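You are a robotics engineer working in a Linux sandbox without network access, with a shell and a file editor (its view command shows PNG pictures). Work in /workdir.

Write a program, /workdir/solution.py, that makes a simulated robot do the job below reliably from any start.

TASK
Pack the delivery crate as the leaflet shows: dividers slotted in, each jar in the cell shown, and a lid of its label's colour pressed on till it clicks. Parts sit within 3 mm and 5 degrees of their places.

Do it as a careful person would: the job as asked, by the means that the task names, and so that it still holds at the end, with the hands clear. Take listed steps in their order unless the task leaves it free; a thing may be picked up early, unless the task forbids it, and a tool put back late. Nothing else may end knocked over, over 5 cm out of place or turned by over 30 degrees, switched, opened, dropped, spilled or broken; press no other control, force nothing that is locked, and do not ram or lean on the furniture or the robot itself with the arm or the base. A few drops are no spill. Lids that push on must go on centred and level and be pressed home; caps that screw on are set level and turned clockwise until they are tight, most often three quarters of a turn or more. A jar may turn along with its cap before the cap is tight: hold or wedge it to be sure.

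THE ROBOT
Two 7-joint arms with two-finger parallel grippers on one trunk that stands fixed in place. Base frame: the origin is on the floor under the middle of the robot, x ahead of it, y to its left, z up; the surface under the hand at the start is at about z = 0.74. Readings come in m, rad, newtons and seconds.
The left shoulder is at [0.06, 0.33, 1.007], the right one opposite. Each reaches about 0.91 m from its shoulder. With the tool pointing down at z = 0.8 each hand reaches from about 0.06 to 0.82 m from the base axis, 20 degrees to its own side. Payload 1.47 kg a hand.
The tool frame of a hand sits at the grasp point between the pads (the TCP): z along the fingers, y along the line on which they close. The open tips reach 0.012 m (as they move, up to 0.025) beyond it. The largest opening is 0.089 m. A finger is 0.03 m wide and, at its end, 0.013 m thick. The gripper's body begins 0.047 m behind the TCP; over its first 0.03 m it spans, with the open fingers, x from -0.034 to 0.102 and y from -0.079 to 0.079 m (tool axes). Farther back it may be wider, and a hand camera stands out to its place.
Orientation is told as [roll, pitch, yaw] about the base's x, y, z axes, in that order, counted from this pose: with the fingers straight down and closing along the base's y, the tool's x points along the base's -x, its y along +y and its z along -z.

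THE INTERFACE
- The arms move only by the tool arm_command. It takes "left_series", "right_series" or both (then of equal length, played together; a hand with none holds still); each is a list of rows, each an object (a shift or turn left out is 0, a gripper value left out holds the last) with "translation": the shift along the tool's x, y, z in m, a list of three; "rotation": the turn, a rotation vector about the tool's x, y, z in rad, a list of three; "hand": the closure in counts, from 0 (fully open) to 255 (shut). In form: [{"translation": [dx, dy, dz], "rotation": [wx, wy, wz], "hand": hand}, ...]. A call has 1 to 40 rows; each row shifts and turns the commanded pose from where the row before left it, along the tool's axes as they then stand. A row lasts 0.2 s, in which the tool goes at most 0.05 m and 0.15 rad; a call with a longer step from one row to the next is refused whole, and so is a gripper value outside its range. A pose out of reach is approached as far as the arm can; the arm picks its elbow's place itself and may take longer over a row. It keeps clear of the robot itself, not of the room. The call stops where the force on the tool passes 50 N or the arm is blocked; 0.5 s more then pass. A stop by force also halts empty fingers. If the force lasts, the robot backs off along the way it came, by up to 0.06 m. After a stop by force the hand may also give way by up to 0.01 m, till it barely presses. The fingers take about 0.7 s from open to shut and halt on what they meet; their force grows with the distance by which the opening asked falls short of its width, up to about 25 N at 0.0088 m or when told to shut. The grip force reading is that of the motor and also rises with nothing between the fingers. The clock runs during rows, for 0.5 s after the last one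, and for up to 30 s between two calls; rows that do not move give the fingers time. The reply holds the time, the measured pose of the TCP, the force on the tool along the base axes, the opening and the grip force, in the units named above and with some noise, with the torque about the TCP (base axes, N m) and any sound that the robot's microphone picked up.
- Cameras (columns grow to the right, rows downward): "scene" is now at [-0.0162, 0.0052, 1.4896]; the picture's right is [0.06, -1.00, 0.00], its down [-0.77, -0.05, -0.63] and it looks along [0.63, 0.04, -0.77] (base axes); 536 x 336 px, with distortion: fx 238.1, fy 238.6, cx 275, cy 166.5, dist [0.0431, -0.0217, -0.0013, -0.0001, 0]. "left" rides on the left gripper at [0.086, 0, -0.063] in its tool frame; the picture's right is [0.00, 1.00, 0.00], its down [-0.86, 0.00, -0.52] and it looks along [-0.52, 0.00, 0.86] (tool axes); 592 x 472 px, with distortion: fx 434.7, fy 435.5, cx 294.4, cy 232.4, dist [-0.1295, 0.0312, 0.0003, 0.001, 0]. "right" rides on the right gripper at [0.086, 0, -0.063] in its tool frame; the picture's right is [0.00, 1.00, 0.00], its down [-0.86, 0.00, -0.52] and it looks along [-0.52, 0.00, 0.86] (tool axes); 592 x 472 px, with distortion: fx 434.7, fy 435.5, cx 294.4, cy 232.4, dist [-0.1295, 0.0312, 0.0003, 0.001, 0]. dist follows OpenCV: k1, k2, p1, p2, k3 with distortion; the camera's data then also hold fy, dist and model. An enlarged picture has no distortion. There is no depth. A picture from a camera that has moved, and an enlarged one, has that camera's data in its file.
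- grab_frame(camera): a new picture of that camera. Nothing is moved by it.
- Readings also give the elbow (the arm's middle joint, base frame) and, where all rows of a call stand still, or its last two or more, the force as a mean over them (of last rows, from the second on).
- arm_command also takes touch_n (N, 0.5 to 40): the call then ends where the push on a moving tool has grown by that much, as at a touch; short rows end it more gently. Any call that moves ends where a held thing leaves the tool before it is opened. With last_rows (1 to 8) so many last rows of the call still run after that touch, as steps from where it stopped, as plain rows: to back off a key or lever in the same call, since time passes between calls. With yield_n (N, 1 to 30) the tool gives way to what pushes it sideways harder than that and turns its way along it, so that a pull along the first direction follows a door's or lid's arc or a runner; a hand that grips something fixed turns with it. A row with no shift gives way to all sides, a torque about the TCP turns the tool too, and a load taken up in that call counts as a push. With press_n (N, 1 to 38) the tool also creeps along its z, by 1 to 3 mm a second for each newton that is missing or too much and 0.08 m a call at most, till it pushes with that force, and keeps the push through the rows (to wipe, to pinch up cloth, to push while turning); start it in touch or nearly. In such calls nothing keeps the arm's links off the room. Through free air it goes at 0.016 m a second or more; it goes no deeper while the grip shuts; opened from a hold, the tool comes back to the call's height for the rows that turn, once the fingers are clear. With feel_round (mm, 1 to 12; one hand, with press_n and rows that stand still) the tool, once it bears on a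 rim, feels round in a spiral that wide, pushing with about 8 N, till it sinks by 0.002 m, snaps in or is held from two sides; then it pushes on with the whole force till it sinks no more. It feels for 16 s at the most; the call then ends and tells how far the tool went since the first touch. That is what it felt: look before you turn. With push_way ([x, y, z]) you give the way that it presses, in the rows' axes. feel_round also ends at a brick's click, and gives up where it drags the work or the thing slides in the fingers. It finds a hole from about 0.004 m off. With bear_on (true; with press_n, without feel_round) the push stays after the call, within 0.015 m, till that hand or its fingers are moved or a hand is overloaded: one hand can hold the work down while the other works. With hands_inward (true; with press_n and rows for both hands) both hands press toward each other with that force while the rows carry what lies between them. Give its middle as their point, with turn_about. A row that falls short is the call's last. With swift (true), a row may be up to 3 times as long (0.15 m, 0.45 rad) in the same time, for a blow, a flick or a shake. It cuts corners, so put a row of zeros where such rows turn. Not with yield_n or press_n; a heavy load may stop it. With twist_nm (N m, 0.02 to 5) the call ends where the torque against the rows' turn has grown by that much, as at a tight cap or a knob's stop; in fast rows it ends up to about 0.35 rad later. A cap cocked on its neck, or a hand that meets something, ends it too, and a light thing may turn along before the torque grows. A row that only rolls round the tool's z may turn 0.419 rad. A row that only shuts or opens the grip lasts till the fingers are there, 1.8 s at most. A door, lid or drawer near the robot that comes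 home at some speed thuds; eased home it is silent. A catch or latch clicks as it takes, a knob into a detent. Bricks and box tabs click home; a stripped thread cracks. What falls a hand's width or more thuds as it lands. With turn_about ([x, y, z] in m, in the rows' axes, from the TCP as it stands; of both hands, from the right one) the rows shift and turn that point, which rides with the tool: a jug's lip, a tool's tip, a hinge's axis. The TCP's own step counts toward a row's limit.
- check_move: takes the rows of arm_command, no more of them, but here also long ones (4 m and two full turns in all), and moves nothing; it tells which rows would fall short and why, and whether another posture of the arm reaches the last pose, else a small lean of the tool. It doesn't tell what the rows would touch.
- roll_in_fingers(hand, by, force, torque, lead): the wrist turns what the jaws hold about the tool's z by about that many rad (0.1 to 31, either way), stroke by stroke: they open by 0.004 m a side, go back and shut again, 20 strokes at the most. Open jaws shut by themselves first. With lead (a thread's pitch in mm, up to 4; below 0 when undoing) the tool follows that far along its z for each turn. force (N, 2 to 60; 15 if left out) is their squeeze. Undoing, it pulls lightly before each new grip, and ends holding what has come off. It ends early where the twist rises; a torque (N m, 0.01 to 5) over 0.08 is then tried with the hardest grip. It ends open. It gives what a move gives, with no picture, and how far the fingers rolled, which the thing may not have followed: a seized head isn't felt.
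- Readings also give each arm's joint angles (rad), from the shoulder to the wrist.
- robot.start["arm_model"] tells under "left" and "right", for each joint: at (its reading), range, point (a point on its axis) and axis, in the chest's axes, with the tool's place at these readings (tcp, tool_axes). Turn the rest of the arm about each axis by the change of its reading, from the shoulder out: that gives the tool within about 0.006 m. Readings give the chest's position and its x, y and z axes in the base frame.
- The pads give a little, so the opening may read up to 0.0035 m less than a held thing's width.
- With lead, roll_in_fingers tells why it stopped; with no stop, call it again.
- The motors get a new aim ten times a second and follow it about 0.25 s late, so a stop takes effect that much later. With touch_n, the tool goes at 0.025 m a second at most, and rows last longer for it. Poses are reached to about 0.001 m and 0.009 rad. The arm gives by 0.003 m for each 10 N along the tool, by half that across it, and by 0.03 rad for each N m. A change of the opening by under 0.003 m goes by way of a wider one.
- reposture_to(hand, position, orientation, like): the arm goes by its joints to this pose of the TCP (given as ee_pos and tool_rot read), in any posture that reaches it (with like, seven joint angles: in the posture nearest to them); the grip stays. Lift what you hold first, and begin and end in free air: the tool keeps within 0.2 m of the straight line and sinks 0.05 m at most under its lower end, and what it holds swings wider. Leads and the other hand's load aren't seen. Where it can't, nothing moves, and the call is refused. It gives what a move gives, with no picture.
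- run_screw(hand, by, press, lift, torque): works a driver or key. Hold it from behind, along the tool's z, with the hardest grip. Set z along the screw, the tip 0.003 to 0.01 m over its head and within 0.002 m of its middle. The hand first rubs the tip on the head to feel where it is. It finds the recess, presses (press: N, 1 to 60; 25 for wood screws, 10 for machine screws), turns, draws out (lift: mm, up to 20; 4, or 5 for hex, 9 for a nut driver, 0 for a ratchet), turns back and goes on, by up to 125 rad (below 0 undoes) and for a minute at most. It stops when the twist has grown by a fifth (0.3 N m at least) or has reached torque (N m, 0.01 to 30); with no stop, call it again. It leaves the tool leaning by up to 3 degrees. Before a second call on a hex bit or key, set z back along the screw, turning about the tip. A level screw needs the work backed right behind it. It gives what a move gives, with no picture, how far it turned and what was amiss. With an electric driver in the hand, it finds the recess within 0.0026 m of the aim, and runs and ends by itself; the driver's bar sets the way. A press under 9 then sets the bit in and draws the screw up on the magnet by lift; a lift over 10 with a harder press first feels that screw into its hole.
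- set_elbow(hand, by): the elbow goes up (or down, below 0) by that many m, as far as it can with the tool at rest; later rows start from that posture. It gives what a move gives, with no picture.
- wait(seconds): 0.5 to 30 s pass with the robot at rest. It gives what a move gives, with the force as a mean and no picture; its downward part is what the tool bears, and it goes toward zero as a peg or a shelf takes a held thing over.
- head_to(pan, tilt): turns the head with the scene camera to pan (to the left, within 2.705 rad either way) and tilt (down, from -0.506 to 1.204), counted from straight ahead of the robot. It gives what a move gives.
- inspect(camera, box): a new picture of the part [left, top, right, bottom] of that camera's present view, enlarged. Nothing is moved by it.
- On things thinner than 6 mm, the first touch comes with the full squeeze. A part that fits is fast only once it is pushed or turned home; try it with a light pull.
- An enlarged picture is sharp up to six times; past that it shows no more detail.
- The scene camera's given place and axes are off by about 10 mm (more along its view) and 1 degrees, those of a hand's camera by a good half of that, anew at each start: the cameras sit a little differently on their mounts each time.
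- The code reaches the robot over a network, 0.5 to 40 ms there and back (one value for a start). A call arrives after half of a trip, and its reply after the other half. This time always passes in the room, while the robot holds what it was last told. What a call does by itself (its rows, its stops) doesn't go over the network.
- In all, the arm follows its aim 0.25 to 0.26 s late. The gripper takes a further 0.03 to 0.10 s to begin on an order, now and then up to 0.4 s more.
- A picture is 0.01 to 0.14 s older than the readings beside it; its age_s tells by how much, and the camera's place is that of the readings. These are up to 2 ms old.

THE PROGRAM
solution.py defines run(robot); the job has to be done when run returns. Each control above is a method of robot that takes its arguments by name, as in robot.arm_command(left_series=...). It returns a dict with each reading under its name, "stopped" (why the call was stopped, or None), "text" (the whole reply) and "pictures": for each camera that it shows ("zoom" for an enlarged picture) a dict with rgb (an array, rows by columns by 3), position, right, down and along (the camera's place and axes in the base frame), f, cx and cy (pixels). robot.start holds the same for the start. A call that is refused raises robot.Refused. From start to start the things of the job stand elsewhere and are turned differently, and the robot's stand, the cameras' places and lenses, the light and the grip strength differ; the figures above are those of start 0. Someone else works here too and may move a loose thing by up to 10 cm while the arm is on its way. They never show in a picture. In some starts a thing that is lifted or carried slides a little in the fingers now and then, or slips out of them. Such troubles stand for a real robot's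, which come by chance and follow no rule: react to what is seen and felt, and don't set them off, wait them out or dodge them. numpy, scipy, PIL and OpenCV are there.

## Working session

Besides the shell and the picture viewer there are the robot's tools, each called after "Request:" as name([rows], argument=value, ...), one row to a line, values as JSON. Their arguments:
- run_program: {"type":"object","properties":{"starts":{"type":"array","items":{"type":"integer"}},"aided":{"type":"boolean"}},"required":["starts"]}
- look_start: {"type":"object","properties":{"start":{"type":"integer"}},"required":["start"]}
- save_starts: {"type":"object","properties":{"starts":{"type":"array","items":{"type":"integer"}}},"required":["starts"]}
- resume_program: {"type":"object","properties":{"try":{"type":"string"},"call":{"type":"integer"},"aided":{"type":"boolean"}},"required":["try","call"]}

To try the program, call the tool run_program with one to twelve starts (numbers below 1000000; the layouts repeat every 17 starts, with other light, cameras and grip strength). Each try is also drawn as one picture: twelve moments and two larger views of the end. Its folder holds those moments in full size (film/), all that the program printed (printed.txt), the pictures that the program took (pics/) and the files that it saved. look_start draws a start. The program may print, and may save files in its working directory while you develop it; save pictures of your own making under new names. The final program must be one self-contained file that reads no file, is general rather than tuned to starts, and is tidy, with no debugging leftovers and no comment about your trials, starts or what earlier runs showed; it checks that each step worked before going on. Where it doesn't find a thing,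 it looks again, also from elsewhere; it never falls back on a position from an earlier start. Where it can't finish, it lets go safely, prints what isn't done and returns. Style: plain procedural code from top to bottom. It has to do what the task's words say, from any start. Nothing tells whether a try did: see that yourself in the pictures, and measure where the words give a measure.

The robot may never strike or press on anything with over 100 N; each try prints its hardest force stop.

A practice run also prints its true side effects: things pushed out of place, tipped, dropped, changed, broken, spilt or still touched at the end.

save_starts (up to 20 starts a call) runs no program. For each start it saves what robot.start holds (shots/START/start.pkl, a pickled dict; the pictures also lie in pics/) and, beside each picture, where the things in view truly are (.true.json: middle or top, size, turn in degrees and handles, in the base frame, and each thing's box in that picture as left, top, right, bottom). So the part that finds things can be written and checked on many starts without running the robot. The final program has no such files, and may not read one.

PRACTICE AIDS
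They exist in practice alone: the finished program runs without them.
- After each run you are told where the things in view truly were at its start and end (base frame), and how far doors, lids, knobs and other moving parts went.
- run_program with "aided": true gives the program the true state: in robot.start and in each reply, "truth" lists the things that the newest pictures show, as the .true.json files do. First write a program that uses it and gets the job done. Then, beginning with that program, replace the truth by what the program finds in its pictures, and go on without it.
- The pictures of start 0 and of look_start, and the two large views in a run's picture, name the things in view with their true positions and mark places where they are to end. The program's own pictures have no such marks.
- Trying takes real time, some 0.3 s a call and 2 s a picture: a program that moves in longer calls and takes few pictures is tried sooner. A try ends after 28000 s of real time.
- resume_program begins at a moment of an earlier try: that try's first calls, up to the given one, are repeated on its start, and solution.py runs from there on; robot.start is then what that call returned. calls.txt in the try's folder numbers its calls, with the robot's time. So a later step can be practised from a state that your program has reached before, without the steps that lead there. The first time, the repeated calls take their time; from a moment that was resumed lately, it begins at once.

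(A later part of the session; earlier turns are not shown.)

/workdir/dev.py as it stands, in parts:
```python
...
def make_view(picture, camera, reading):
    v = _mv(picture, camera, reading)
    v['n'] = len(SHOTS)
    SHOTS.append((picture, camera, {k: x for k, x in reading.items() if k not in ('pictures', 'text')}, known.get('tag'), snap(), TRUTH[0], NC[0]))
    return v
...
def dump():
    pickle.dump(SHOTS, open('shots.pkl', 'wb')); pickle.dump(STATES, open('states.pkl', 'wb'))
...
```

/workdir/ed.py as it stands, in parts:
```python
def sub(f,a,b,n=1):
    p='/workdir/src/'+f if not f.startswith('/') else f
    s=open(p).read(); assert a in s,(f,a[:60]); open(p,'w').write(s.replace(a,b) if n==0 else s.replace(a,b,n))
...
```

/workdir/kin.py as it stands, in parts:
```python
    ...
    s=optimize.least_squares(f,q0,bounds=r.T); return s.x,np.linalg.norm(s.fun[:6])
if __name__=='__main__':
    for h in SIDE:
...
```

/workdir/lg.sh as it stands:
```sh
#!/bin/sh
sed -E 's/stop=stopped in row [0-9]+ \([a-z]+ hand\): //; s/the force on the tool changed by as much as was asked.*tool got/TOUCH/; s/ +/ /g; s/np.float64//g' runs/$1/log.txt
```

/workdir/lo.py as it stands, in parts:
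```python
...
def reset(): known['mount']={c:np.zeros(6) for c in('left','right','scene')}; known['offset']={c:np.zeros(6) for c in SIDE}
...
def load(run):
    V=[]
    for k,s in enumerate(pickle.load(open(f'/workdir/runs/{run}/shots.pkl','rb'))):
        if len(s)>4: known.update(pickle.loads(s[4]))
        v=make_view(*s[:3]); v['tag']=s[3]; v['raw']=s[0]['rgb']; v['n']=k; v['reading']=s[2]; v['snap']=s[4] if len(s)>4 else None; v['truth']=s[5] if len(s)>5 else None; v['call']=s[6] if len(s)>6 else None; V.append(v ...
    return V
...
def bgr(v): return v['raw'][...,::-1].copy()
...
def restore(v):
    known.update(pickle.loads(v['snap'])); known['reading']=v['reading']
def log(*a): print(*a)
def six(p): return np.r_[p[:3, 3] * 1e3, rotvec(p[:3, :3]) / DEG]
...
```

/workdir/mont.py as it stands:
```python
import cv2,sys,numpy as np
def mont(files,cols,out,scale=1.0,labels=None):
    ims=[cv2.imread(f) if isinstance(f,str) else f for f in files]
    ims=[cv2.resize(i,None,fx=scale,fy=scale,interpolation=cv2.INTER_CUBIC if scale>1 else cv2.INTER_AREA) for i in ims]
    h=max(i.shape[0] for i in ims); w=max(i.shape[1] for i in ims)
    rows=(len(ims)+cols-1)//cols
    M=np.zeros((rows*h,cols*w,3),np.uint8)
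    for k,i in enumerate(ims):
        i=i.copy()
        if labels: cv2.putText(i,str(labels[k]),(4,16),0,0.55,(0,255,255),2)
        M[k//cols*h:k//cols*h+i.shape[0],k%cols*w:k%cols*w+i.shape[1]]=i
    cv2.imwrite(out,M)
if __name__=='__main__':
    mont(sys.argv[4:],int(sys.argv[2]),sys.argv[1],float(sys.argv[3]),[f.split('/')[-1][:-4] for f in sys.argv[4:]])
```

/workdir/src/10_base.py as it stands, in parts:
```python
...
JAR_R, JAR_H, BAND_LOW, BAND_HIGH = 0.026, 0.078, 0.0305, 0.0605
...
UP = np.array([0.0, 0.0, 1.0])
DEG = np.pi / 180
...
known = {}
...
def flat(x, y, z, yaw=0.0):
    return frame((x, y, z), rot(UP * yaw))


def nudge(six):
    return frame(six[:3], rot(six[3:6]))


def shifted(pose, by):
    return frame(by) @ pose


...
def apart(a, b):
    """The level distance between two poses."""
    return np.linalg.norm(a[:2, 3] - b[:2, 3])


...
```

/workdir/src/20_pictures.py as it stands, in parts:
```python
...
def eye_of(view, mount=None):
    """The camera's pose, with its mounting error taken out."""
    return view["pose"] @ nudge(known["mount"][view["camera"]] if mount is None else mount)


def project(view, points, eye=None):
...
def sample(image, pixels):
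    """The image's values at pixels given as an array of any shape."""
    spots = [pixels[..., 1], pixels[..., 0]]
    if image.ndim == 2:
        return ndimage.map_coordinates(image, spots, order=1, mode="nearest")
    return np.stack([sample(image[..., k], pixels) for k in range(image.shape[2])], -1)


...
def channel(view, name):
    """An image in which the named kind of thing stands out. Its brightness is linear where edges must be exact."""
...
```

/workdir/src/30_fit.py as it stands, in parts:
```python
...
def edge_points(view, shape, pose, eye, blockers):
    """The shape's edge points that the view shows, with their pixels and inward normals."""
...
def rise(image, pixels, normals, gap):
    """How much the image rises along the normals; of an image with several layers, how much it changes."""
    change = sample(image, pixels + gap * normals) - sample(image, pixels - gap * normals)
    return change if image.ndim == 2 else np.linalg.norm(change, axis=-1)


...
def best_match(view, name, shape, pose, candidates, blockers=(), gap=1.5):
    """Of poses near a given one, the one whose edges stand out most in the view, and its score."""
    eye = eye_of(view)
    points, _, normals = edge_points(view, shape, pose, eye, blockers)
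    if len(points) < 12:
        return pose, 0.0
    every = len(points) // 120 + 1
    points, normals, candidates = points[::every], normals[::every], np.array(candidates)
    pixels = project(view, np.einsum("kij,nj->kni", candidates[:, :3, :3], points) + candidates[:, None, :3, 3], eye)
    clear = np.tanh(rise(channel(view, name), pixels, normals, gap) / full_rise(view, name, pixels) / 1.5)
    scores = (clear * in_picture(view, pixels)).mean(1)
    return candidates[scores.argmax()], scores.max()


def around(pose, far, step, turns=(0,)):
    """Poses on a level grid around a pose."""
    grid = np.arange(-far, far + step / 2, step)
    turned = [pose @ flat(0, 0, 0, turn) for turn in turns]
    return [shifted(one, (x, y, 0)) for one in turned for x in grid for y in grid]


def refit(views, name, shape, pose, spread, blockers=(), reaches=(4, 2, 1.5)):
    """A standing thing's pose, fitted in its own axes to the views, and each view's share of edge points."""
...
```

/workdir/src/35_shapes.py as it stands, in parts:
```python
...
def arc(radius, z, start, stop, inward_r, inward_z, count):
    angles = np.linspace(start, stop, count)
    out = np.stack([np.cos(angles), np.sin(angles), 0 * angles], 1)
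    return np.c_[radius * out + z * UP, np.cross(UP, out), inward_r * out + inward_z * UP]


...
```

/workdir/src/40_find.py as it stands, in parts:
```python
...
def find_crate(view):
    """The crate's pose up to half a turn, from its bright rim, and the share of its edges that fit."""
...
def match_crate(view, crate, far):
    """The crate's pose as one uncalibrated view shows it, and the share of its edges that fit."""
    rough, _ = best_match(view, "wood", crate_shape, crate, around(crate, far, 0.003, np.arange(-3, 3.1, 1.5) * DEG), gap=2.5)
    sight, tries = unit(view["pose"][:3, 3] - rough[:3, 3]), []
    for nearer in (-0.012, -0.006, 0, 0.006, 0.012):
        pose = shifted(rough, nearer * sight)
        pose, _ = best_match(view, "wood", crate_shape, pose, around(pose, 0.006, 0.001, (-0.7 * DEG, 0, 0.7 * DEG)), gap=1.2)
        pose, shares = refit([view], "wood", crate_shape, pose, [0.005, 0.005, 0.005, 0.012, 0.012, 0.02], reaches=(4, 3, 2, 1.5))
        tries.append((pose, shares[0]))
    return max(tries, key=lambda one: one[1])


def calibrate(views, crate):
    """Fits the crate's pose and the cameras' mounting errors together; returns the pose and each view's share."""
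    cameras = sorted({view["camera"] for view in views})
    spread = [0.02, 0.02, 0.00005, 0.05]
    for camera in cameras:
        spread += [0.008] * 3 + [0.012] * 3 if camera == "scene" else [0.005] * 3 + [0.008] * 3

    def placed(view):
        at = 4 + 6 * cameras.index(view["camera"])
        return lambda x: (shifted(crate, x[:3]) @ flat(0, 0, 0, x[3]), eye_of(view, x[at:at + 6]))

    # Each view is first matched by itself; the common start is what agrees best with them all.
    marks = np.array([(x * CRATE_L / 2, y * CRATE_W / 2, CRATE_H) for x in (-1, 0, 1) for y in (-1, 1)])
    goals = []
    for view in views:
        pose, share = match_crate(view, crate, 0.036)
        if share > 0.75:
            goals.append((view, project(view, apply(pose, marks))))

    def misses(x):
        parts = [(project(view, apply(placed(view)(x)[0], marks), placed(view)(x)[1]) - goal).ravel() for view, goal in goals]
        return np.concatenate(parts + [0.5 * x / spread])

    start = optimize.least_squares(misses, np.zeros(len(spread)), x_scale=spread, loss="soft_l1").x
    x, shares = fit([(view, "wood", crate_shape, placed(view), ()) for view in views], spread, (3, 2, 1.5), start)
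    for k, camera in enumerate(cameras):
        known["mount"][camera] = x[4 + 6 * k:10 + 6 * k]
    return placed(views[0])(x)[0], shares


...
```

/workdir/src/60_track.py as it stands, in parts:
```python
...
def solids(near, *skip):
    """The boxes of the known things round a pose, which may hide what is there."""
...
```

View /workdir/tmp/a.png

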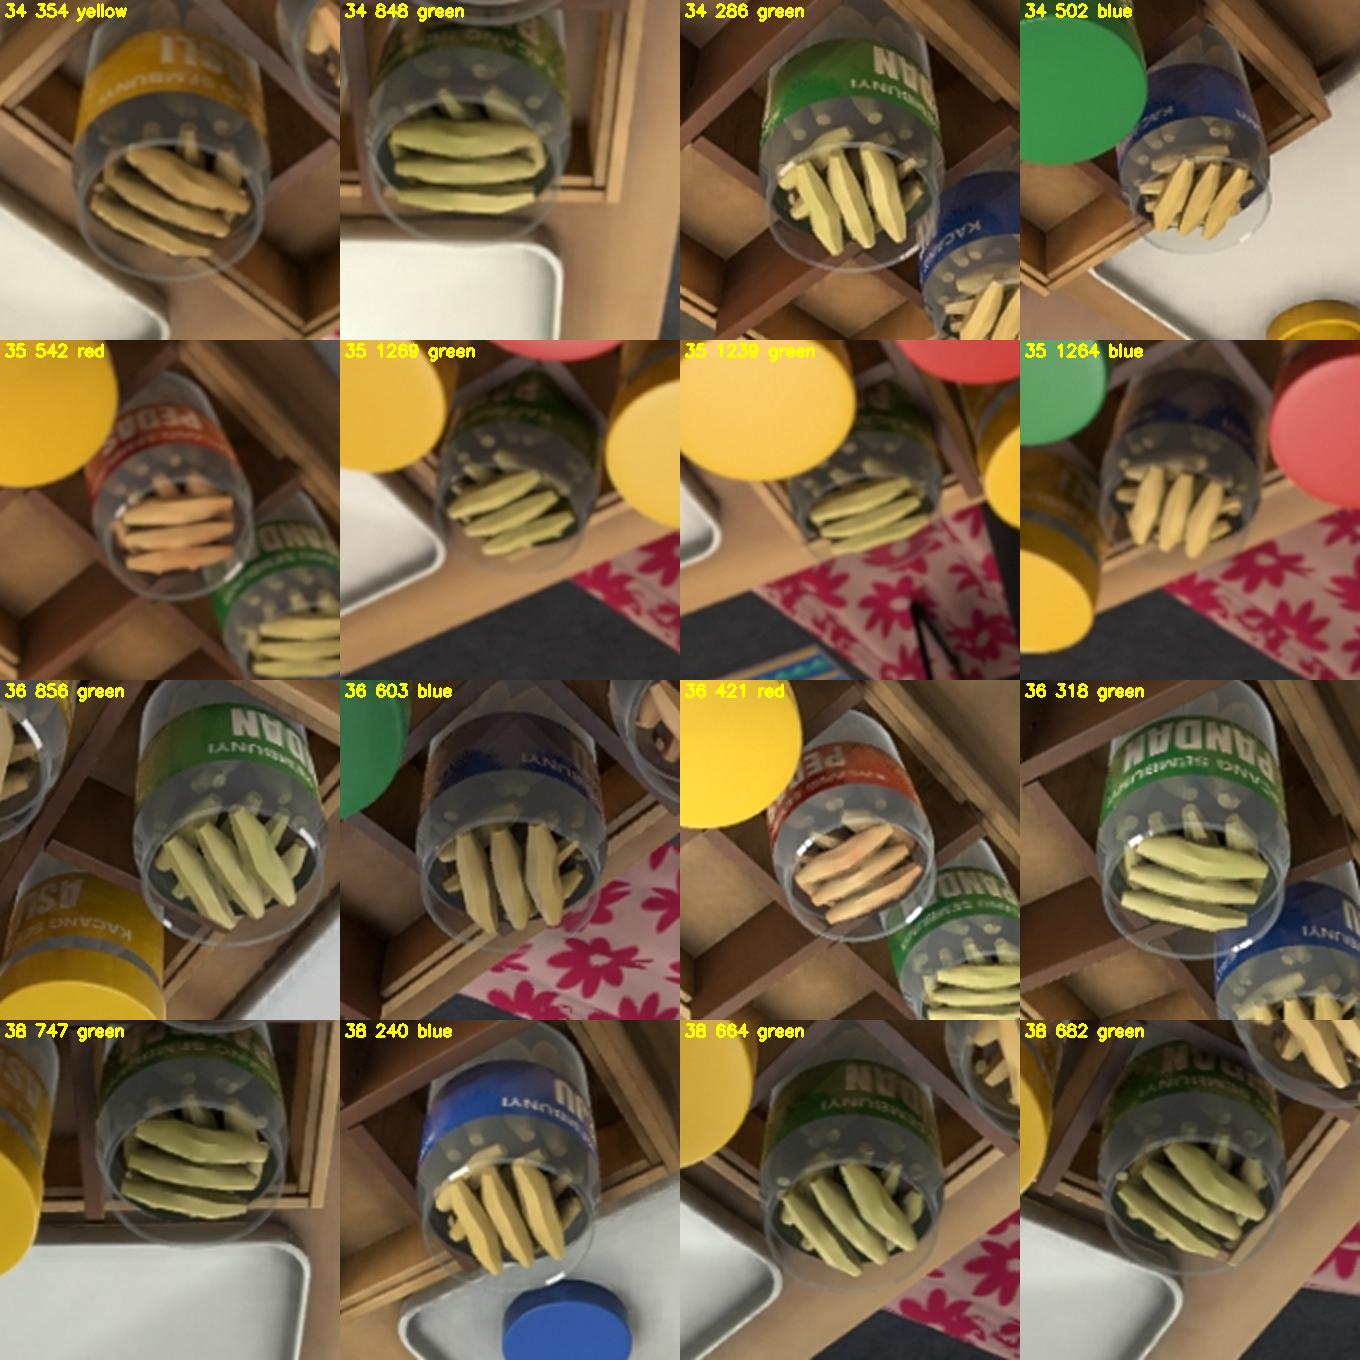

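```bash
cd /workdir && cat > ds2.py <<'E'
# pairs (hand view, scene view) with jars in the crate and their true places; cropped to be light
from lo import *
out=[]
for f in sorted(glob.glob('tmp/ds_*.pkl')):
    D=pickle.load(open(f,'rb'))
    for a,b in zip(D,D[1:]):
        if a[5]!=b[5] or abs(a[8]-b[8])!=1 or a[5] not in('after','over'): continue
        if a[3]=='scene': a,b=b,a
        if a[3]=='scene' or b[3]!='scene': continue
        kn=pickle.loads(b[6])
        lidless=[t for t in kn['things'] if t['kind']=='jar' and 'place' in t and not any(l['kind']=='lid' and 'place' in l and apart(l['place'],t['place'])<.01 for l in kn['things'])]
        known.update(kn); v=make_view(*a[2:5])
        if a[5]=='over':
            if not kn['held'] or kn['held']['thing']['kind']!='lid': continue
            tool=v['tools'][a[3]]; J=[t for t in lidless if apart(t['pose'],tool)<.03]
        else:
            J=[t for t in lidless if np.linalg.norm(project(v,t['pose'][:3,3]+UP*.045)-(296,170))<50]
        if not J: continue
        t=J[0]; T=[x for x in b[7] if 'label jar' in x['name'] and np.hypot(*(np.array(x['centre'][:2])-t['pose'][:2,3]))<.03]
        if not T: continue
        out.append((a,b,[i for i,x in enumerate(kn['things']) if x is t][0],T[0]['centre']))
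pickle.dump(out,open('tmp/jars.pkl','wb')); print(len(out),sum(o[0][5]=='over' for o in out))
E
python3 ds2.py
cat > t26.py <<'E'
from lo import *
D=pickle.load(open('tmp/jars.pkl','rb'))
# mean picture of greyness and brightness round the rim, at z=.078, by radius
acc=[];R=np.arange(.018,.032,.00025)
for a,b,i,c in D:
    if a[5]!='after': continue
    known.update(pickle.loads(b[6])); v=make_view(*a[2:5]); known['reading']=b[4]
    e=eye_of(v)[:3,3]; f=np.arctan2(e[1]-c[1],e[0]-c[0])
    L=np.log(v['rgb']+.01); grey=-np.std(L,-1); lum=L.mean(-1)
    row=[]
    for ang in (f+np.pi+np.linspace(-.6,.6,9), f+np.pi/2+np.linspace(-.3,.3,9), f-np.pi/2+np.linspace(-.3,.3,9), f+np.linspace(-.6,.6,9)):
        P=np.array([[(c[0]+r*np.cos(t),c[1]+r*np.sin(t),.748+.078) for r in R] for t in ang]); px=project(v,P)
        row.append([sample(grey,px).mean(0),sample(lum,px).mean(0)])
    acc.append(row)
A=np.mean(acc,0)
for k,r in enumerate(R): print('%.2f'%(r*1e3),A[:,0,k],A[:,1,k])
E
python3 t26.py | awk 'NR%2==1'
```

```text
164 71
18.00 [-0.35 -0.33 -0.33 -0.55] [-2.03 -2.44 -2.42 -2.21]
18.50 [-0.34 -0.31 -0.31 -0.54] [-2.01 -2.5  -2.45 -2.3 ]
19.00 [-0.32 -0.3  -0.29 -0.53] [-1.96 -2.54 -2.47 -2.38]
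19.50 [-0.31 -0.28 -0.28 -0.52] [-1.9  -2.55 -2.46 -2.45]
20.00 [-0.28 -0.26 -0.27 -0.51] [-1.81 -2.54 -2.42 -2.52]
20.50 [-0.26 -0.24 -0.25 -0.5 ] [-1.72 -2.47 -2.35 -2.57]
21.00 [-0.25 -0.22 -0.23 -0.49] [-1.66 -2.36 -2.24 -2.59]
21.50 [-0.26 -0.2  -0.21 -0.46] [-1.66 -2.2  -2.1  -2.58]
22.00 [-0.28 -0.18 -0.2  -0.42] [-1.72 -2.05 -1.97 -2.48]
22.50 [-0.31 -0.19 -0.2  -0.37] [-1.82 -1.98 -1.89 -2.29]
23.00 [-0.34 -0.22 -0.23 -0.31] [-1.92 -2.02 -1.93 -2.07]
23.50 [-0.37 -0.28 -0.28 -0.26] [-2.   -2.15 -2.06 -1.91]
24.00 [-0.38 -0.33 -0.34 -0.24] [-2.04 -2.29 -2.22 -1.88]
24.50 [-0.39 -0.38 -0.39 -0.23] [-2.06 -2.39 -2.35 -1.98]
25.00 [-0.39 -0.41 -0.42 -0.24] [-2.07 -2.44 -2.41 -2.14]
25.50 [-0.39 -0.43 -0.44 -0.24] [-2.08 -2.46 -2.43 -2.3 ]
26.00 [-0.39 -0.44 -0.44 -0.24] [-2.09 -2.46 -2.43 -2.42]
26.50 [-0.39 -0.44 -0.44 -0.23] [-2.1  -2.46 -2.41 -2.49]
27.00 [-0.39 -0.44 -0.44 -0.22] [-2.11 -2.45 -2.39 -2.55]
27.50 [-0.39 -0.44 -0.44 -0.2 ] [-2.11 -2.44 -2.36 -2.61]
28.00 [-0.38 -0.44 -0.44 -0.19] [-2.12 -2.43 -2.33 -2.65]
28.50 [-0.38 -0.43 -0.44 -0.18] [-2.12 -2.41 -2.31 -2.68]
29.00 [-0.38 -0.43 -0.44 -0.17] [-2.13 -2.4  -2.29 -2.69]
29.50 [-0.37 -0.43 -0.44 -0.16] [-2.13 -2.38 -2.27 -2.69]
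30.00 [-0.37 -0.42 -0.44 -0.16] [-2.13 -2.36 -2.26 -2.67]
30.50 [-0.37 -0.42 -0.44 -0.15] [-2.13 -2.35 -2.24 -2.65]
31.00 [-0.36 -0.42 -0.44 -0.15] [-2.13 -2.35 -2.23 -2.63]
31.50 [-0.36 -0.42 -0.44 -0.15] [-2.13 -2.35 -2.22 -2.61]
32.00 [-0.36 -0.42 -0.44 -0.15] [-2.14 -2.34 -2.21 -2.61]
```

```bash
cd /workdir && cat > t27.py <<'E'
from lo import *
D=pickle.load(open('tmp/jars.pkl','rb'))
RIM_R,RIM_Z=.0226,.0762
def mk(parts,hw=.0011):
    def shape(eye):
        facing, half = np.arctan2(eye[1], eye[0]), np.arccos(min(0.9, JAR_R / max(np.hypot(eye[0], eye[1]), 1e-6)))
        e=[]
        if 'r' in parts: e+=[arc(RIM_R+s*hw,RIM_Z,0,2*np.pi,-s,0,48) for s in(-1,1)]
        if 'o' in parts: e+=[arc(RIM_R+hw,RIM_Z,0,2*np.pi,-1,0,48)]
        if 'b' in parts: e+=[arc(JAR_R,BAND_HIGH,facing-.85*half,facing+.85*half,0,1,40)]
        if 'l' in parts: e+=[arc(JAR_R,BAND_LOW,facing-.85*half,facing+.85*half,0,-1,40)]
        return np.vstack(e)
    return shape
def glass(v,a):
    L=np.log(v['rgb']+.006); v['glass']=(a*L.mean(-1)-np.std(L,-1))*.3
rng=np.random.default_rng(0)
P=[]
for a,b,i,c in D:
    kn=pickle.loads(b[6]); known.update(kn); known['reading']=b[4]
    P.append((make_view(*a[2:5]),make_view(*b[2:5]),a,b,i,c,rng.uniform(-.005,.005,2)))
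def test(label,name,shape,a=0.3,use=(0,1),gap=2.5):
    R={'after':[],'over':[]}
    for va,vb,aa,b,i,c,off in P:
        known.update(pickle.loads(b[6])); known['reading']=b[4]; t=known['things'][i]
        views=[(va,vb)[k] for k in use]
        for v in views: glass(v,a)
        nm=name or t['colour']
        pose=flat(c[0]+off[0],c[1]+off[1],.748); bl=solids(t['pose'],t)
        C=around(pose,.01,.001); sc=0
        for v in views:
            eye=eye_of(v); pts,_,nr=edge_points(v,shape,pose,eye,bl)
            if len(pts)<12: continue
            Cn=np.array(C); px=project(v,np.einsum("kij,nj->kni",Cn[:,:3,:3],pts)+Cn[:,None,:3,3],eye)
            sc=sc+np.tanh(rise(channel(v,nm),px,nr,gap)/.05/1.5).sum(1)
        pose=C[np.argmax(sc)]
        pose,sh=refit(views,nm,shape,pose,[.004,.004,1e-4,1e-4,1e-4,1e-4],bl,(2,1.5,1.5))
        R[aa[5]].append(np.r_[(pose[:2,3]-c[:2])*1e3,max(sh),min(sh)])
    for k,r in R.items():
        r=np.array(r); e=np.hypot(r[:,0],r[:,1])
        print(label,k,'mean',np.median(r[:,:2],0),'med %.2f p90 %.2f max %.1f n>2: %d'%(np.median(e),np.percentile(e,90),e.max(),(e>2).sum()),'share',np.percentile(r[:,2],[0,5,50]))
    return R
if __name__=='__main__':
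  test('band',None,band_shape)
  for parts in('r','b','rb','rbl'):
    for a in(.3,.7): test('%s %.1f'%(parts,a),'glass',mk(parts),a,gap=1.2)
E
time python3 t27.py
```

```text
band after mean [ 0.48 -0.18] med 0.94 p90 6.85 max 15.9 n>2: 25 share [0.22 0.28 0.71]
band over mean [ 0.11 -0.22] med 0.82 p90 7.42 max 11.0 n>2: 18 share [0.28 0.32 0.71]
r 0.3 after mean [ 0.27 -0.02] med 0.61 p90 1.67 max 6.7 n>2: 8 share [0.67 0.74 0.82]
r 0.3 over mean [-0.09 -0.28] med 0.88 p90 1.30 max 3.2 n>2: 1 share [0.25 0.6  0.77]
r 0.7 after mean [0.27 0.01] med 0.64 p90 1.60 max 6.7 n>2: 6 share [0.71 0.74 0.82]
r 0.7 over mean [-0.  -0.3] med 0.89 p90 1.33 max 2.6 n>2: 1 share [0.25 0.56 0.76]
b 0.3 after mean [ 0.22 -0.63] med 0.98 p90 1.66 max 5.7 n>2: 7 share [0.68 0.75 0.93]
b 0.3 over mean [-0.01 -0.09] med 0.79 p90 1.34 max 6.1 n>2: 5 share [0.72 0.78 0.93]
b 0.7 after mean [ 0.3 -0.6] med 0.97 p90 1.69 max 14.0 n>2: 6 share [0.62 0.69 0.93]
b 0.7 over mean [-0.07 -0.1 ] med 0.77 p90 1.74 max 9.9 n>2: 7 share [0.62 0.69 0.89]
rb 0.3 after mean [ 0.19 -0.17] med 0.58 p90 1.09 max 6.3 n>2: 4 share [0.43 0.5  0.79]
rb 0.3 over mean [-0.03 -0.11] med 0.73 p90 1.21 max 1.8 n>2: 0 share [0.39 0.52 0.75]
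rb 0.7 after mean [ 0.2  -0.17] med 0.61 p90 1.09 max 4.4 n>2: 2 share [0.37 0.47 0.79]
rb 0.7 over mean [-0.   -0.12] med 0.69 p90 1.20 max 2.6 n>2: 1 share [0.38 0.51 0.76]
rbl 0.3 after mean [ 0.18 -0.11] med 0.52 p90 1.10 max 1.7 n>2: 0 share [0.5  0.58 0.82]
rbl 0.3 over mean [-0.07 -0.1 ] med 0.75 p90 1.22 max 4.2 n>2: 1 share [0.4  0.62 0.8 ]
rbl 0.7 after mean [ 0.17 -0.11] med 0.54 p90 1.07 max 1.6 n>2: 0 share [0.46 0.55 0.82]
rbl 0.7 over mean [-0.02 -0.1 ] med 0.73 p90 1.19 max 2.4 n>2: 1 share [0.5  0.59 0.8 ]
real	3m0.170s
user	2m53.273s
sys	0m7.048s
```

```bash
cd /workdir && for s in 34 35 36 38 39 48; do ./lg.sh 014_start$s | grep -E ' cal |rack|plan' | cut -c1-200; done;  ./lg.sh 014_start35 | awk '$1>140 && $1<395' | cut -c1-170
```

```text
 75.3 #45 cal [498.49 -59.74 739.91 -0. -0. -90.12] [0.96 0.94 0.98 0.84 0.96 0.96 0.97 0.98 0.94 0.98 0.96]
 75.3 #46 plan ['yellow', 'red', 'green', 'blue', 'green', 'yellow', 'blue', 'red'] [877.39 -76.47 742. -23.03 22.69 -87.06]
 75.3 #47 rack [645.83 -50.79 745.93 -0.03 -0.02 -90.12] 0.982367758186398
 81.6 #49 cal [519.74 -49.41 739.88 0. 0. -89.94] [0.93 0.97 0.97 0.96 0.66 0.93 0.96 0.99 0.94 0.97 0.81]
 81.6 #50 plan ['yellow', 'red', 'green', 'blue', 'green', 'yellow', 'blue', 'red'] [867.5 -57.67 742. -22.95 22.82 -87.55]
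 81.6 #51 rack [637.47 -46.71 746.82 -0.16 0.14 -92.9 ] 0.8854166666666666
 68.9 #41 cal [508.48 -9.67 739.91 -0. -0. -90.69] [0.98 0.97 0.99 0.96 0.97 0.97 0.96 0.98 0.97 0.96 0.99]
 68.9 #42 plan ['yellow', 'red', 'green', 'blue', 'green', 'yellow', 'blue', 'red'] [871.77 -46.27 742. -23.62 21.62 -82.96]
 68.9 #43 rack [640.4 11.73 746.15 -0.01 -0.14 -83.16] 0.9835234474017744
 72.7 #43 cal [519.39 -49.75 739.9 -0. -0. -90.07] [0.97 0.99 0.97 0.92 0.97 0.91 0.99 0.99 0.99 0.99 0.97]
 72.7 #44 plan ['yellow', 'red', 'green', 'blue', 'green', 'yellow', 'blue', 'red'] [883.37 -12.32 742. -22.77 23.13 -88.74]
 72.7 #45 rack [636.37 -40.66 745.75 -0.08 -0.03 -88.93] 0.9854111405835544
 69.9 #41 cal [466.8 40.23 739.93 0. 0. -88. ] [0.97 0.99 0.98 0.87 0.98 0.97 0.98 0.99 0.96 0.99 0.97]
 69.9 #42 plan ['yellow', 'red', 'green', 'blue', 'green', 'yellow', 'blue', 'red'] [835.96 57.67 742. -22.7 23.25 -89.2 ]
 69.9 #43 rack [587.37 50.38 745.91 0. -0.05 -86.61] 0.9557291666666666
 77.6 #47 cal [499.41 17.4 739.95 -0. -0. -90.58] [0.83 0.86 0.92 0.94 0.52 0.94 0.96 0.97 0.83 0.97 0.95]
 77.6 #48 plan ['yellow', 'red', 'green', 'blue', 'green', 'yellow', 'blue', 'red'] [876.17 -30.75 742. -23.47 21.9 -83.99]
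 77.6 #49 rack [637.97 7.96 745.8 -0.03 0.01 -85.18] 0.9822335025380711
 147.6 #79 short [ 5.55 -1.55 -2.32 -0.17 0.21 -0.03] [0.291, 0.899, 0.667, 0.892, -0.686, 1.597, -1.031]
 150.1 #82 thing long divider [ 0.68 3.34 -0.1 0. -0.13 -0.07] [0.91] z 746.8
 150.1 #82 grasp long divider None right [637.96 -43.36 787.76] lean 0 yaw -93
 157.2 #86 thing long divider [-0.24 -0.38 -0.06 -0. -0.08 0.07] [0.71] z 746.7
 164.5 #90 shut [ 0.02 -1.34 0.66] False stop=None F=[-0.01, 0.06, 0.04] T=[-0.02, 0.02, -0.01] w=6.3 g=28 
 172.3 #95 crate [ 0.04 -0.05 0. ] [0.74 0.84]
 172.3 #95 (own) [ 0.36 -0.09 1.41 -0.02 -0.55 -0.05] [0.87 0.49]
 173.4 #96 try 0.0 0 [-0.35 0.28 32.19 -0.13 0.19 0.12]
 174.7 #97 at 0.038 [-0.35 0.08 32.39] False 0.01 F=[0.09, -0.01, -0.51] T=[0.01, -0.
 178.2 #99 at 0.024 [ 0.55 0.68 23.29] False -0.01 F=[-0.1, 0.0, -0.64] T=[-0.01, -0.0
 181.6 #101 at 0.016 [ 0.35 0.18 16.49] False -0.03 F=[0.18, -0.12, -0.51] T=[-0.03, -0
 185.7 #103 at 0.005 [ 0.55 -0.02 5.79] False -0.02 F=[-0.04, -0.17, -0.53] T=[-0.02, -
 188.2 #104 floor [0.35 0.68 0.69] True
 196.9 #109 short [-2.34 3.84 -1.92 0.05 -0.26 -0.07] [0.115, 0.576, 0.791, 1.463, -0.539, 1.445, -0.599]
 199.4 #113 crate [ 0.11 -0.01 -0.02] [0.81 0.84]
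 199.4 #113 thing long divider [ 0.03 -2.57 0.35 0.17 0.08 0.14] [0.9 0.61] z 748.4
 199.4 #113 PLACED long divider None [ 1.9 0.32 0.47 -0.08 0.17] 2.0 0.3
 203.9 #117 thing short divider [ 0.13 3.42 -0.08 -0. -0.11 -0.01] [0.94] z 746.6
 203.9 #117 grasp short divider None right [672.01 -78.44 789.63] lean 0 yaw -93
 211.3 #121 thing short divider [ 0.15 0.22 -0.02 -0.01 -0.13 0.03] [0.77] z 746.6
 218.2 #125 shut [-0.66 0.11 0.51] False stop=None F=[0.06, -0.04, -0.02] T=[-0.02, 0.01, -0.03] w=6.2 g=27 
 225.8 #128 short [ 0.3 0.09 3.32 0.26 -0.18 0.13] [0.145, 0.403, 0.616, 1.805, -0.264, 1.018, 0.86]
 230.1 #132 crate [-0.45 0.4 0.02] [0.96 0.82]
 230.1 #132 (own) [-0.64 -0.26 0.23 -0.02 -0.09 -0.04] [0.8 0.32]
 233.3 #136 try 0.0 0 [-0.1 0.28 43.95 -0.15 0.3 -0.3 ]
 236.4 #138 at 0.038 [-1.2 0.18 39.05] False -0.01 F=[-0.07, 0.0, -0.16] T=[-0.03, 0.0
 241.1 #140 at 0.024 [-0.4 -0.42 23.65] False 0.04 F=[2.31, 0.44, 0.23] T=[0.01, -0.04
 244.5 #142 at 0.016 [-0.3 0.38 14.25] False -0.00 F=[0.38, -0.21, -0.24] T=[0.04, 0.0
 248.2 #144 at 0.005 [-0.2 -0.42 4.85] False -0.05 F=[-0.34, 0.28, -0.21] T=[0.01, 0.0
 250.5 #145 floor [0.6 0.78 0.55] True
 259.0 #152 crate [-0.12 -0.38 0.04] [0.92 0.85]
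 259.0 #152 thing short divider [-0.14 -0.3 -0.04 -0.03 -0.16 0.41] [0.55 0.43] z 748.0
 259.0 #152 PLACED short divider None [ 0.62 -0.22 0.08 0.25 -0.04] 0.7 0.2
 266.3 #156 thing short divider [ 0.5 3.17 -0.07 -0. -0.12 -0.01] [0.86] z 746.5
 266.3 #156 grasp short divider None right [708.04 -80.42 789.52] lean 0 yaw -93
 271.0 #158 short [ 1.25 -3. -0.57 0.26 -0.04 -0.1 ] [0.091, 1.014, 0.648, 0.82, -0.539, 1.433, -0.967]
 277.8 #162 thing short divider [ 0.01 0.32 -0.02 -0. -0.06 0.1 ] [0.84] z 746.5
 285.0 #166 shut [-0.13 -1.34 -1.98] False stop=None F=[0.04, 0.01, 0.04] T=[0.02, 0.02, -0.01] w=6.2 g=27 
 294.6 #171 crate [-0.23 -0.23 -0.06] [0.93 0.85]
 294.6 #171 (own) [-0.25 -0.26 1.03 0.01 0.12 -0.02] [0.76 0.23]
 297.9 #175 try 0.0 0 [-0.2 0.3 44.57 0.27 -0.03 0.27]
 301.1 #177 at 0.038 [ 0.1 0.3 37.67] False -0.04 F=[-0.01, -0.05, 0.11] T=[0.03, 0.0
 305.6 #179 at 0.024 [ 0.2 0.5 24.37] False -0.03 F=[-0.04, 0.22, -0.2] T=[-0.03, 0.0
 309.1 #181 at 0.016 [ 0.3 -0.1 15.77] False -0.05 F=[0.01, 0.36, -0.21] T=[0.03, 0.05
 312.9 #183 at 0.005 [-0.1 0.3 5.77] False -0.04 F=[0.29, 0.37, -0.25] T=[-0.04, 0.0
 315.4 #184 floor [0.3 0.9 0.77] True
 323.9 #191 crate [0.3 0.28 0.04] [0.91 0.85]
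 323.9 #191 thing short divider [-0.82 -0.25 0.21 -0.02 -0.34 0.26] [0.97 0.59] z 748.2
 323.9 #191 PLACED short divider None [-0.37 0.45 0.33 0.53 -0.03] 0.7 0.4
 332.6 #194 short [ 0.64 -2.15 -2.26 -0.09 -0.21 -0.16] [0.168, 0.958, 0.754, 0.864, -0.799, 1.426, -1.874]
 335.1 #197 thing short divider [ 0.88 3.12 -0.09 -0. -0.11 -0.01] [0.96] z 746.4
 335.1 #197 grasp short divider None right [743.67 -90.97 793.01] lean 20 yaw -93
 344.9 #201 thing short divider [ 0.16 -0.21 -0.01 -0.01 -0.17 0.07] [0.75] z 746.4
 351.8 #205 shut [0.06 0.29 0.1 ] False stop=None F=[0.16, 0.02, 0.28] T=[-0.01, -0.04, 0.01] w=6.0 g=28 
 361.8 #210 crate [-0.23 0.01 -0.03] [0.89 0.93]
 361.8 #210 (own) [-1.66 -0.22 1.24 -0.06 -0.14 -0. ] [0.84 0.71]
 363.8 #212 try 0.0 0 [-0.38 0.11 44.7 0.08 -0.21 0.03]
 367.0 #214 at 0.038 [ 0.02 0.01 38. ] False -0.02 F=[0.14, 0.06, -0.33] T=[0.0, 0.02,
 371.5 #216 at 0.024 [ 0.12 0.71 24.4 ] False -0.06 F=[0.03, -0.15, -0.34] T=[-0.01, 0.
 375.0 #218 at 0.016 [-0.08 -0.19 15.1 ] False -0.01 F=[0.13, -0.06, -0.39] T=[0.0, 0.01
 378.8 #220 at 0.005 [ 0.02 -0.09 5.5 ] False -0.00 F=[0.19, 0.06, -0.21] T=[0.0, 0.0, 
 380.7 #221 floor [-0.98 0.21 0.4 ] True
 389.9 #228 crate [0. 0.03 0.01] [0.9 0.83]
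 389.9 #228 thing short divider [-1.38 0.1 -1.64 -0.03 0.31 0.1 ] [0.92 0.5 ] z 746.4
 389.9 #228 PLACED short divider None [-2.06 -0.01 -1.52 -0.49 -0.05] 2.6 0.3
 389.9 #228 grasp short divider None right [ 484.38 -119.59 789.35] lean 0 yaw -180
```

```bash
cd /workdir && cat > t28.py <<'E'
from lo import *
V=load('014_start35')
C=[v for v in V if v['tag']=='cal']; Z=[v for v in V if v['tag']=='zc'][:3]
restore(V[30]); print(known['mount'], six(known['crate']['pose']))
for k in known['mount']: print(k,six(nudge(known['mount'][k])))
ims=[]
for v in Z[:2]:
    im=bgr(v); im=cv2.resize(im,None,fx=3,fy=3,interpolation=cv2.INTER_CUBIC)
    for p in edge_points(v,crate_shape,known['crate']['pose'],eye_of(v),())[1]:
        cv2.circle(im,tuple(np.round(p*3+1).astype(int)),1,(255,0,255),-1)
    ims.append(im[300:,300:1400])
print(Z[0]['raw'].shape)
mont(ims,1,'tmp/a.png',1)
E
python3 t28.py
```

```text
{'left': array([-0.  , -0.  ,  0.01, -0.  ,  0.  ,  0.  ]), 'right': array([-0.01, -0.  , -0.  , -0.01, -0.  , -0.  ]), 'scene': array([ 0.  , -0.02,  0.  , -0.03,  0.01,  0.02])} [520.04 -49.55 739.88   0.    -0.   -89.92]
left [-3.49 -2.64 11.45 -0.25  0.16  0.1 ]
right [-5.   -1.7  -0.45 -0.37 -0.25 -0.07]
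scene [  2.06 -18.4    2.03  -1.74   0.43   0.94]
(332, 536, 3)
```

View /workdir/tmp/a.png

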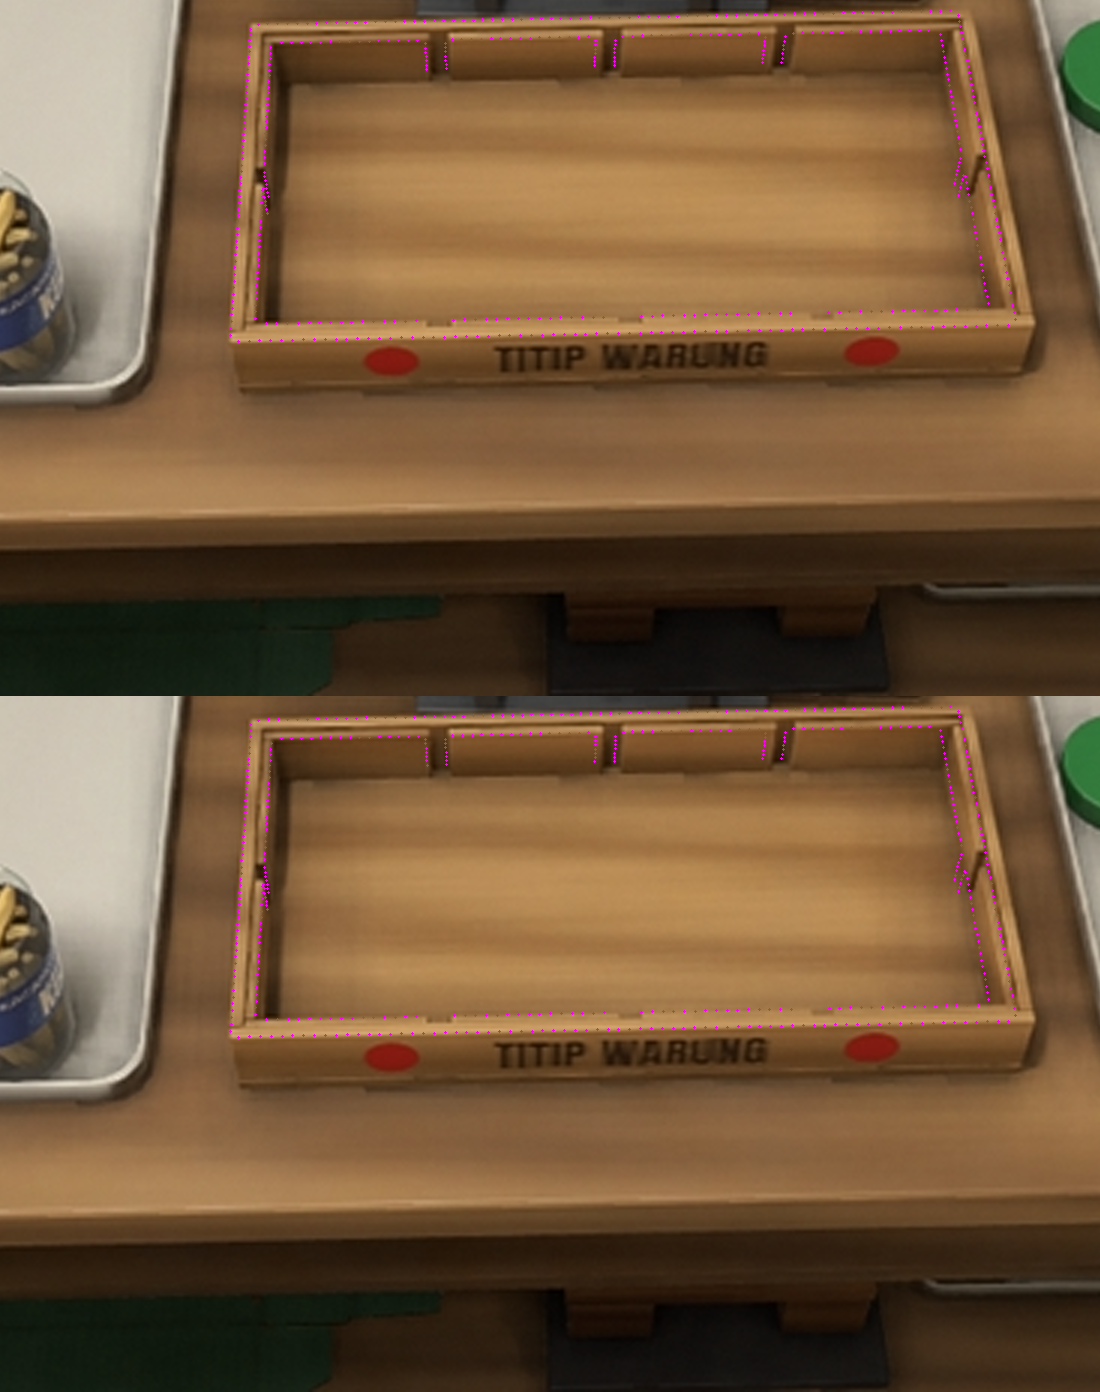

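```bash
cd /workdir && cat ed.py && python3 - <<'E'
from ed import *
sub('src/40_find.py',"""    for nearer in (-0.012, -0.006, 0, 0.006, 0.012):
        pose = shifted(rough, nearer * sight)
        pose, _ = best_match(view, "wood", crate_shape, pose, around(pose, 0.006, 0.001, (-0.7 * DEG, 0, 0.7 * DEG)), gap=1.2)""",
"""    for nearer in np.linspace(-1, 1, 9) * (0.048 if view["camera"] == "scene" else 0.02):
        pose = shifted(rough, nearer * sight)
        pose, _ = best_match(view, "wood", crate_shape, pose, around(pose, 0.008, 0.001, (-0.7 * DEG, 0, 0.7 * DEG)), gap=1.2)""")
sub('src/40_find.py',"""[0.008] * 3 + [0.012] * 3 if camera == "scene" else [0.005] * 3 + [0.008] * 3""","""[0.008, 0.008, 0.02] + [0.012] * 3 if camera == "scene" else [0.005, 0.005, 0.01] + [0.008] * 3""")
E
cat > t29.py <<'E'
from lo import *
import gc
if not os.path.exists('tmp/cal.pkl'):
    out={}
    for run in sorted(glob.glob('runs/01[34]_*')):
        S=pickle.load(open(run+'/shots.pkl','rb'))
        k=max(i for i,s in enumerate(S) if s[3]=='cal')
        out[run]=S[k-10:k+2]; del S; gc.collect()
    pickle.dump(out,open('tmp/cal.pkl','wb'))
for run,S in pickle.load(open('tmp/cal.pkl','rb')).items():
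    reset(); V=[make_view(*s[:3]) for s in S]; t=time.time()
    crate,sh=find_crate(V[0]); c,shares=calibrate(V[1:],crate)
    T=[x for x in S[0][5] if x['name']=='delivery crate'][0]
    print(run,six(c),T['centre'],np.array(shares),'%.0fs'%(time.time()-t))
    for k in known['mount']: print('   ',k,six(nudge(known['mount'][k])))
E
python3 t29.py
```

```text
def sub(f,a,b,n=1):
    p='/workdir/src/'+f if not f.startswith('/') else f
    s=open(p).read(); assert a in s,(f,a[:60]); open(p,'w').write(s.replace(a,b) if n==0 else s.replace(a,b,n))
def cut(f,a,b,new):
    p='/workdir/src/'+f; s=open(p).read(); i=s.index(a); j=s.index(b,i) if b else len(s); open(p,'w').write(s[:i]+new+s[j:])
runs/013_start18 [519.8  -49.54 739.92  -0.    -0.   -90.03] [0.52, -0.05, 0.759] [0.98 0.99 0.99 0.93 0.89 0.86 0.99 0.99 0.98 0.91 0.97] 10s
    left [ 1.06  3.93 11.07 -0.1   0.08  0.43]
    right [ 3.34  4.94 -8.62  0.02  0.16  0.19]
    scene [ -0.66  -2.62 -13.33  -0.     0.05  -0.61]
runs/013_start20 [503.75  39.1  739.91   0.     0.   -87.65] [0.505, 0.039, 0.759] [0.95 0.93 0.98 0.88 0.8  0.94 0.97 0.99 0.93 0.96 0.98] 10s
    left [ 4.96 -0.38  1.46 -0.22  0.46 -0.05]
    right [ 6.74  1.72 -1.12 -0.45 -0.17 -0.12]
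    scene [-0.75 -3.05  2.59  0.16  1.16  0.48]
runs/013_start31 [498.67  17.64 739.93  -0.    -0.   -90.48] [0.499, 0.017, 0.759] [0.78 0.94 0.88 0.77 0.81 0.74 0.91 0.89 0.83 0.88 0.94] 10s
    left [-0.27  1.83  1.23  0.27 -0.05 -0.21]
    right [-2.18 -3.98 -2.52  0.36  0.35  0.21]
    scene [  2.67  -2.52 -18.76   0.18  -0.13  -0.07]
runs/014_start34 [498.49 -59.74 739.91  -0.    -0.   -90.12] [0.499, -0.06, 0.759] [0.96 0.94 0.98 0.84 0.96 0.96 0.97 0.98 0.94 0.98 0.96] 10s
    left [ 2.87 -2.24  7.41 -0.01 -0.08 -0.5 ]
    right [-2.04 -2.63 -8.81 -0.69 -0.72  0.31]
    scene [-2.35 -0.99 -7.45 -0.22 -0.06 -0.05]
runs/014_start35 [519.74 -49.41 739.88   0.     0.   -89.94] [0.52, -0.05, 0.759] [0.93 0.97 0.97 0.96 0.66 0.93 0.96 0.99 0.94 0.97 0.81] 10s
    left [-3.49 -2.64 11.45 -0.25  0.16  0.1 ]
    right [-5.   -1.7  -0.45 -0.37 -0.25 -0.07]
    scene [  2.06 -18.4    2.03  -1.74   0.43   0.94]
runs/014_start36 [508.48  -9.67 739.91  -0.    -0.   -90.69] [0.509, -0.009, 0.759] [0.98 0.97 0.99 0.96 0.97 0.97 0.96 0.98 0.97 0.96 0.99] 10s
    left [ 2.95  1.97 -1.38 -0.05  0.2  -0.04]
    right [-2.19 -1.53  2.92  0.11  0.17 -0.14]
    scene [-0.44 -9.88  6.65 -0.04 -0.72  0.34]
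runs/014_start38 [519.39 -49.75 739.9   -0.    -0.   -90.07] [0.52, -0.05, 0.759] [0.97 0.99 0.97 0.92 0.97 0.91 0.99 0.99 0.99 0.99 0.97] 10s
    left [ 1.09  4.39 -9.99 -0.35 -0.26  0.69]
    right [-0.75  4.81 14.57 -0.22 -0.33  0.11]
    scene [  4.27  -0.97 -11.43   0.72  -0.13  -0.15]
runs/014_start39 [466.8   40.23 739.93   0.     0.   -88.  ] [0.467, 0.041, 0.759] [0.97 0.99 0.98 0.87 0.98 0.97 0.98 0.99 0.96 0.99 0.97] 10s
    left [ 9.81 -0.22 -8.89  0.13 -0.08 -0.12]
    right [-4.59  3.72  9.69 -0.04 -0.11 -0.3 ]
    scene [ 1.48 -2.25 -5.5  -0.63  0.03 -0.15]
runs/014_start48 [499.41  17.4  739.95  -0.    -0.   -90.58] [0.499, 0.017, 0.759] [0.83 0.86 0.92 0.94 0.52 0.94 0.96 0.97 0.83 0.97 0.95] 10s
    left [ 4.35 -1.88 -1.56 -0.43  0.03  0.72]
    right [-5.23  0.94 -1.6  -0.37 -0.28 -0.32]
    scene [-4.92  7.95 -2.99 -0.09 -0.07 -0.4 ]Traceback (most recent call last):
  File "<stdin>", line 2, in <module>
  File "/workdir/ed.py", line 3, in sub
    s=open(p).read(); assert a in s,(f,a[:60]); open(p,'w').write(s.replace(a,b) if n==0 else s.replace(a,b,n))
      ~~~~^^^
FileNotFoundError: [Errno 2] No such file or directory: '/workdir/src/src/40_find.py'
```

```bash
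cd /workdir && python3 - <<'E'
from ed import *
sub('40_find.py',"""    for nearer in (-0.012, -0.006, 0, 0.006, 0.012):
        pose = shifted(rough, nearer * sight)
        pose, _ = best_match(view, "wood", crate_shape, pose, around(pose, 0.006, 0.001, (-0.7 * DEG, 0, 0.7 * DEG)), gap=1.2)""",
"""    for nearer in np.linspace(-1, 1, 9) * (0.052 if view["camera"] == "scene" else 0.024):
        pose = shifted(rough, nearer * sight)
        pose, _ = best_match(view, "wood", crate_shape, pose, around(pose, 0.008, 0.001, (-0.7 * DEG, 0, 0.7 * DEG)), gap=1.2)""")
sub('40_find.py',"""[0.008] * 3 + [0.012] * 3 if camera == "scene" else [0.005] * 3 + [0.008] * 3""","""[0.008, 0.008, 0.02] + [0.012] * 3 if camera == "scene" else [0.005, 0.005, 0.01] + [0.008] * 3""")
E
python3 t29.py
```

```text
runs/013_start18 [519.8  -49.54 739.92  -0.    -0.   -90.03] [0.52, -0.05, 0.759] [0.98 0.99 0.99 0.93 0.89 0.86 0.99 0.99 0.98 0.92 0.97] 14s
    left [ 1.06  3.93 11.08 -0.1   0.08  0.43]
    right [ 3.34  4.94 -8.62  0.02  0.16  0.19]
    scene [ -0.32  -2.77 -13.53  -0.01   0.03  -0.61]
runs/013_start20 [503.75  39.1  739.91   0.     0.   -87.65] [0.505, 0.039, 0.759] [0.95 0.93 0.98 0.88 0.8  0.94 0.97 0.99 0.93 0.96 0.98] 14s
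    left [ 4.96 -0.38  1.46 -0.22  0.46 -0.05]
    right [ 6.74  1.72 -1.12 -0.45 -0.17 -0.12]
    scene [-0.78 -3.03  2.62  0.16  1.16  0.48]
runs/013_start31 [498.67  17.64 739.93  -0.    -0.   -90.48] [0.499, 0.017, 0.759] [0.78 0.94 0.88 0.77 0.81 0.74 0.91 0.89 0.83 0.88 0.94] 14s
    left [-0.27  1.83  1.23  0.27 -0.05 -0.21]
    right [-2.18 -3.98 -2.52  0.36  0.35  0.21]
    scene [  2.65  -2.59 -18.94   0.18  -0.12  -0.07]
runs/014_start34 [498.49 -59.74 739.91  -0.    -0.   -90.12] [0.499, -0.06, 0.759] [0.96 0.94 0.98 0.84 0.96 0.96 0.97 0.98 0.94 0.98 0.96] 14s
    left [ 2.87 -2.24  7.41 -0.01 -0.08 -0.5 ]
    right [-2.04 -2.63 -8.82 -0.69 -0.72  0.31]
    scene [-2.22 -1.05 -7.54 -0.23 -0.06 -0.05]
runs/014_start35 [519.74 -49.41 739.88   0.     0.   -89.94] [0.52, -0.05, 0.759] [0.93 0.97 0.97 0.96 0.65 0.93 0.96 0.99 0.94 0.97 0.98] 14s
    left [-3.49 -2.64 11.45 -0.25  0.16  0.1 ]
    right [-5.   -1.7  -0.45 -0.37 -0.25 -0.07]
    scene [-0.53  3.72 18.42 -0.4   0.46  0.98]
runs/014_start36 [508.48  -9.67 739.91  -0.    -0.   -90.69] [0.509, -0.009, 0.759] [0.98 0.97 0.99 0.96 0.97 0.97 0.96 0.98 0.97 0.96 0.99] 14s
    left [ 2.94  1.96 -1.38 -0.05  0.2  -0.04]
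    right [-2.19 -1.53  2.93  0.11  0.17 -0.14]
    scene [-0.46 -9.84  6.71 -0.04 -0.72  0.34]
runs/014_start38 [519.39 -49.75 739.9   -0.    -0.   -90.07] [0.52, -0.05, 0.759] [0.97 0.99 0.97 0.92 0.97 0.91 0.99 0.99 0.99 0.99 0.97] 14s
    left [  1.09   4.39 -10.    -0.35  -0.26   0.69]
    right [-0.75  4.82 14.57 -0.22 -0.33  0.11]
    scene [  4.27  -1.13 -11.6    0.71  -0.13  -0.16]
runs/014_start39 [466.8   40.23 739.93   0.     0.   -88.  ] [0.467, 0.041, 0.759] [0.97 0.99 0.98 0.87 0.98 0.97 0.98 0.99 0.96 0.99 0.97] 14s
    left [ 9.81 -0.22 -8.89  0.13 -0.08 -0.12]
    right [-4.59  3.73  9.69 -0.04 -0.11 -0.3 ]
    scene [ 1.45 -2.29 -5.55 -0.63  0.03 -0.15]
runs/014_start48 [499.41  17.4  739.95  -0.    -0.   -90.58] [0.499, 0.017, 0.759] [0.83 0.86 0.92 0.94 0.52 0.94 0.96 0.97 0.83 0.97 0.95] 14s
    left [ 4.35 -1.88 -1.56 -0.43  0.03  0.72]
    right [-5.23  0.94 -1.6  -0.37 -0.28 -0.32]
    scene [-4.94  7.93 -3.02 -0.09 -0.07 -0.4 ]
```

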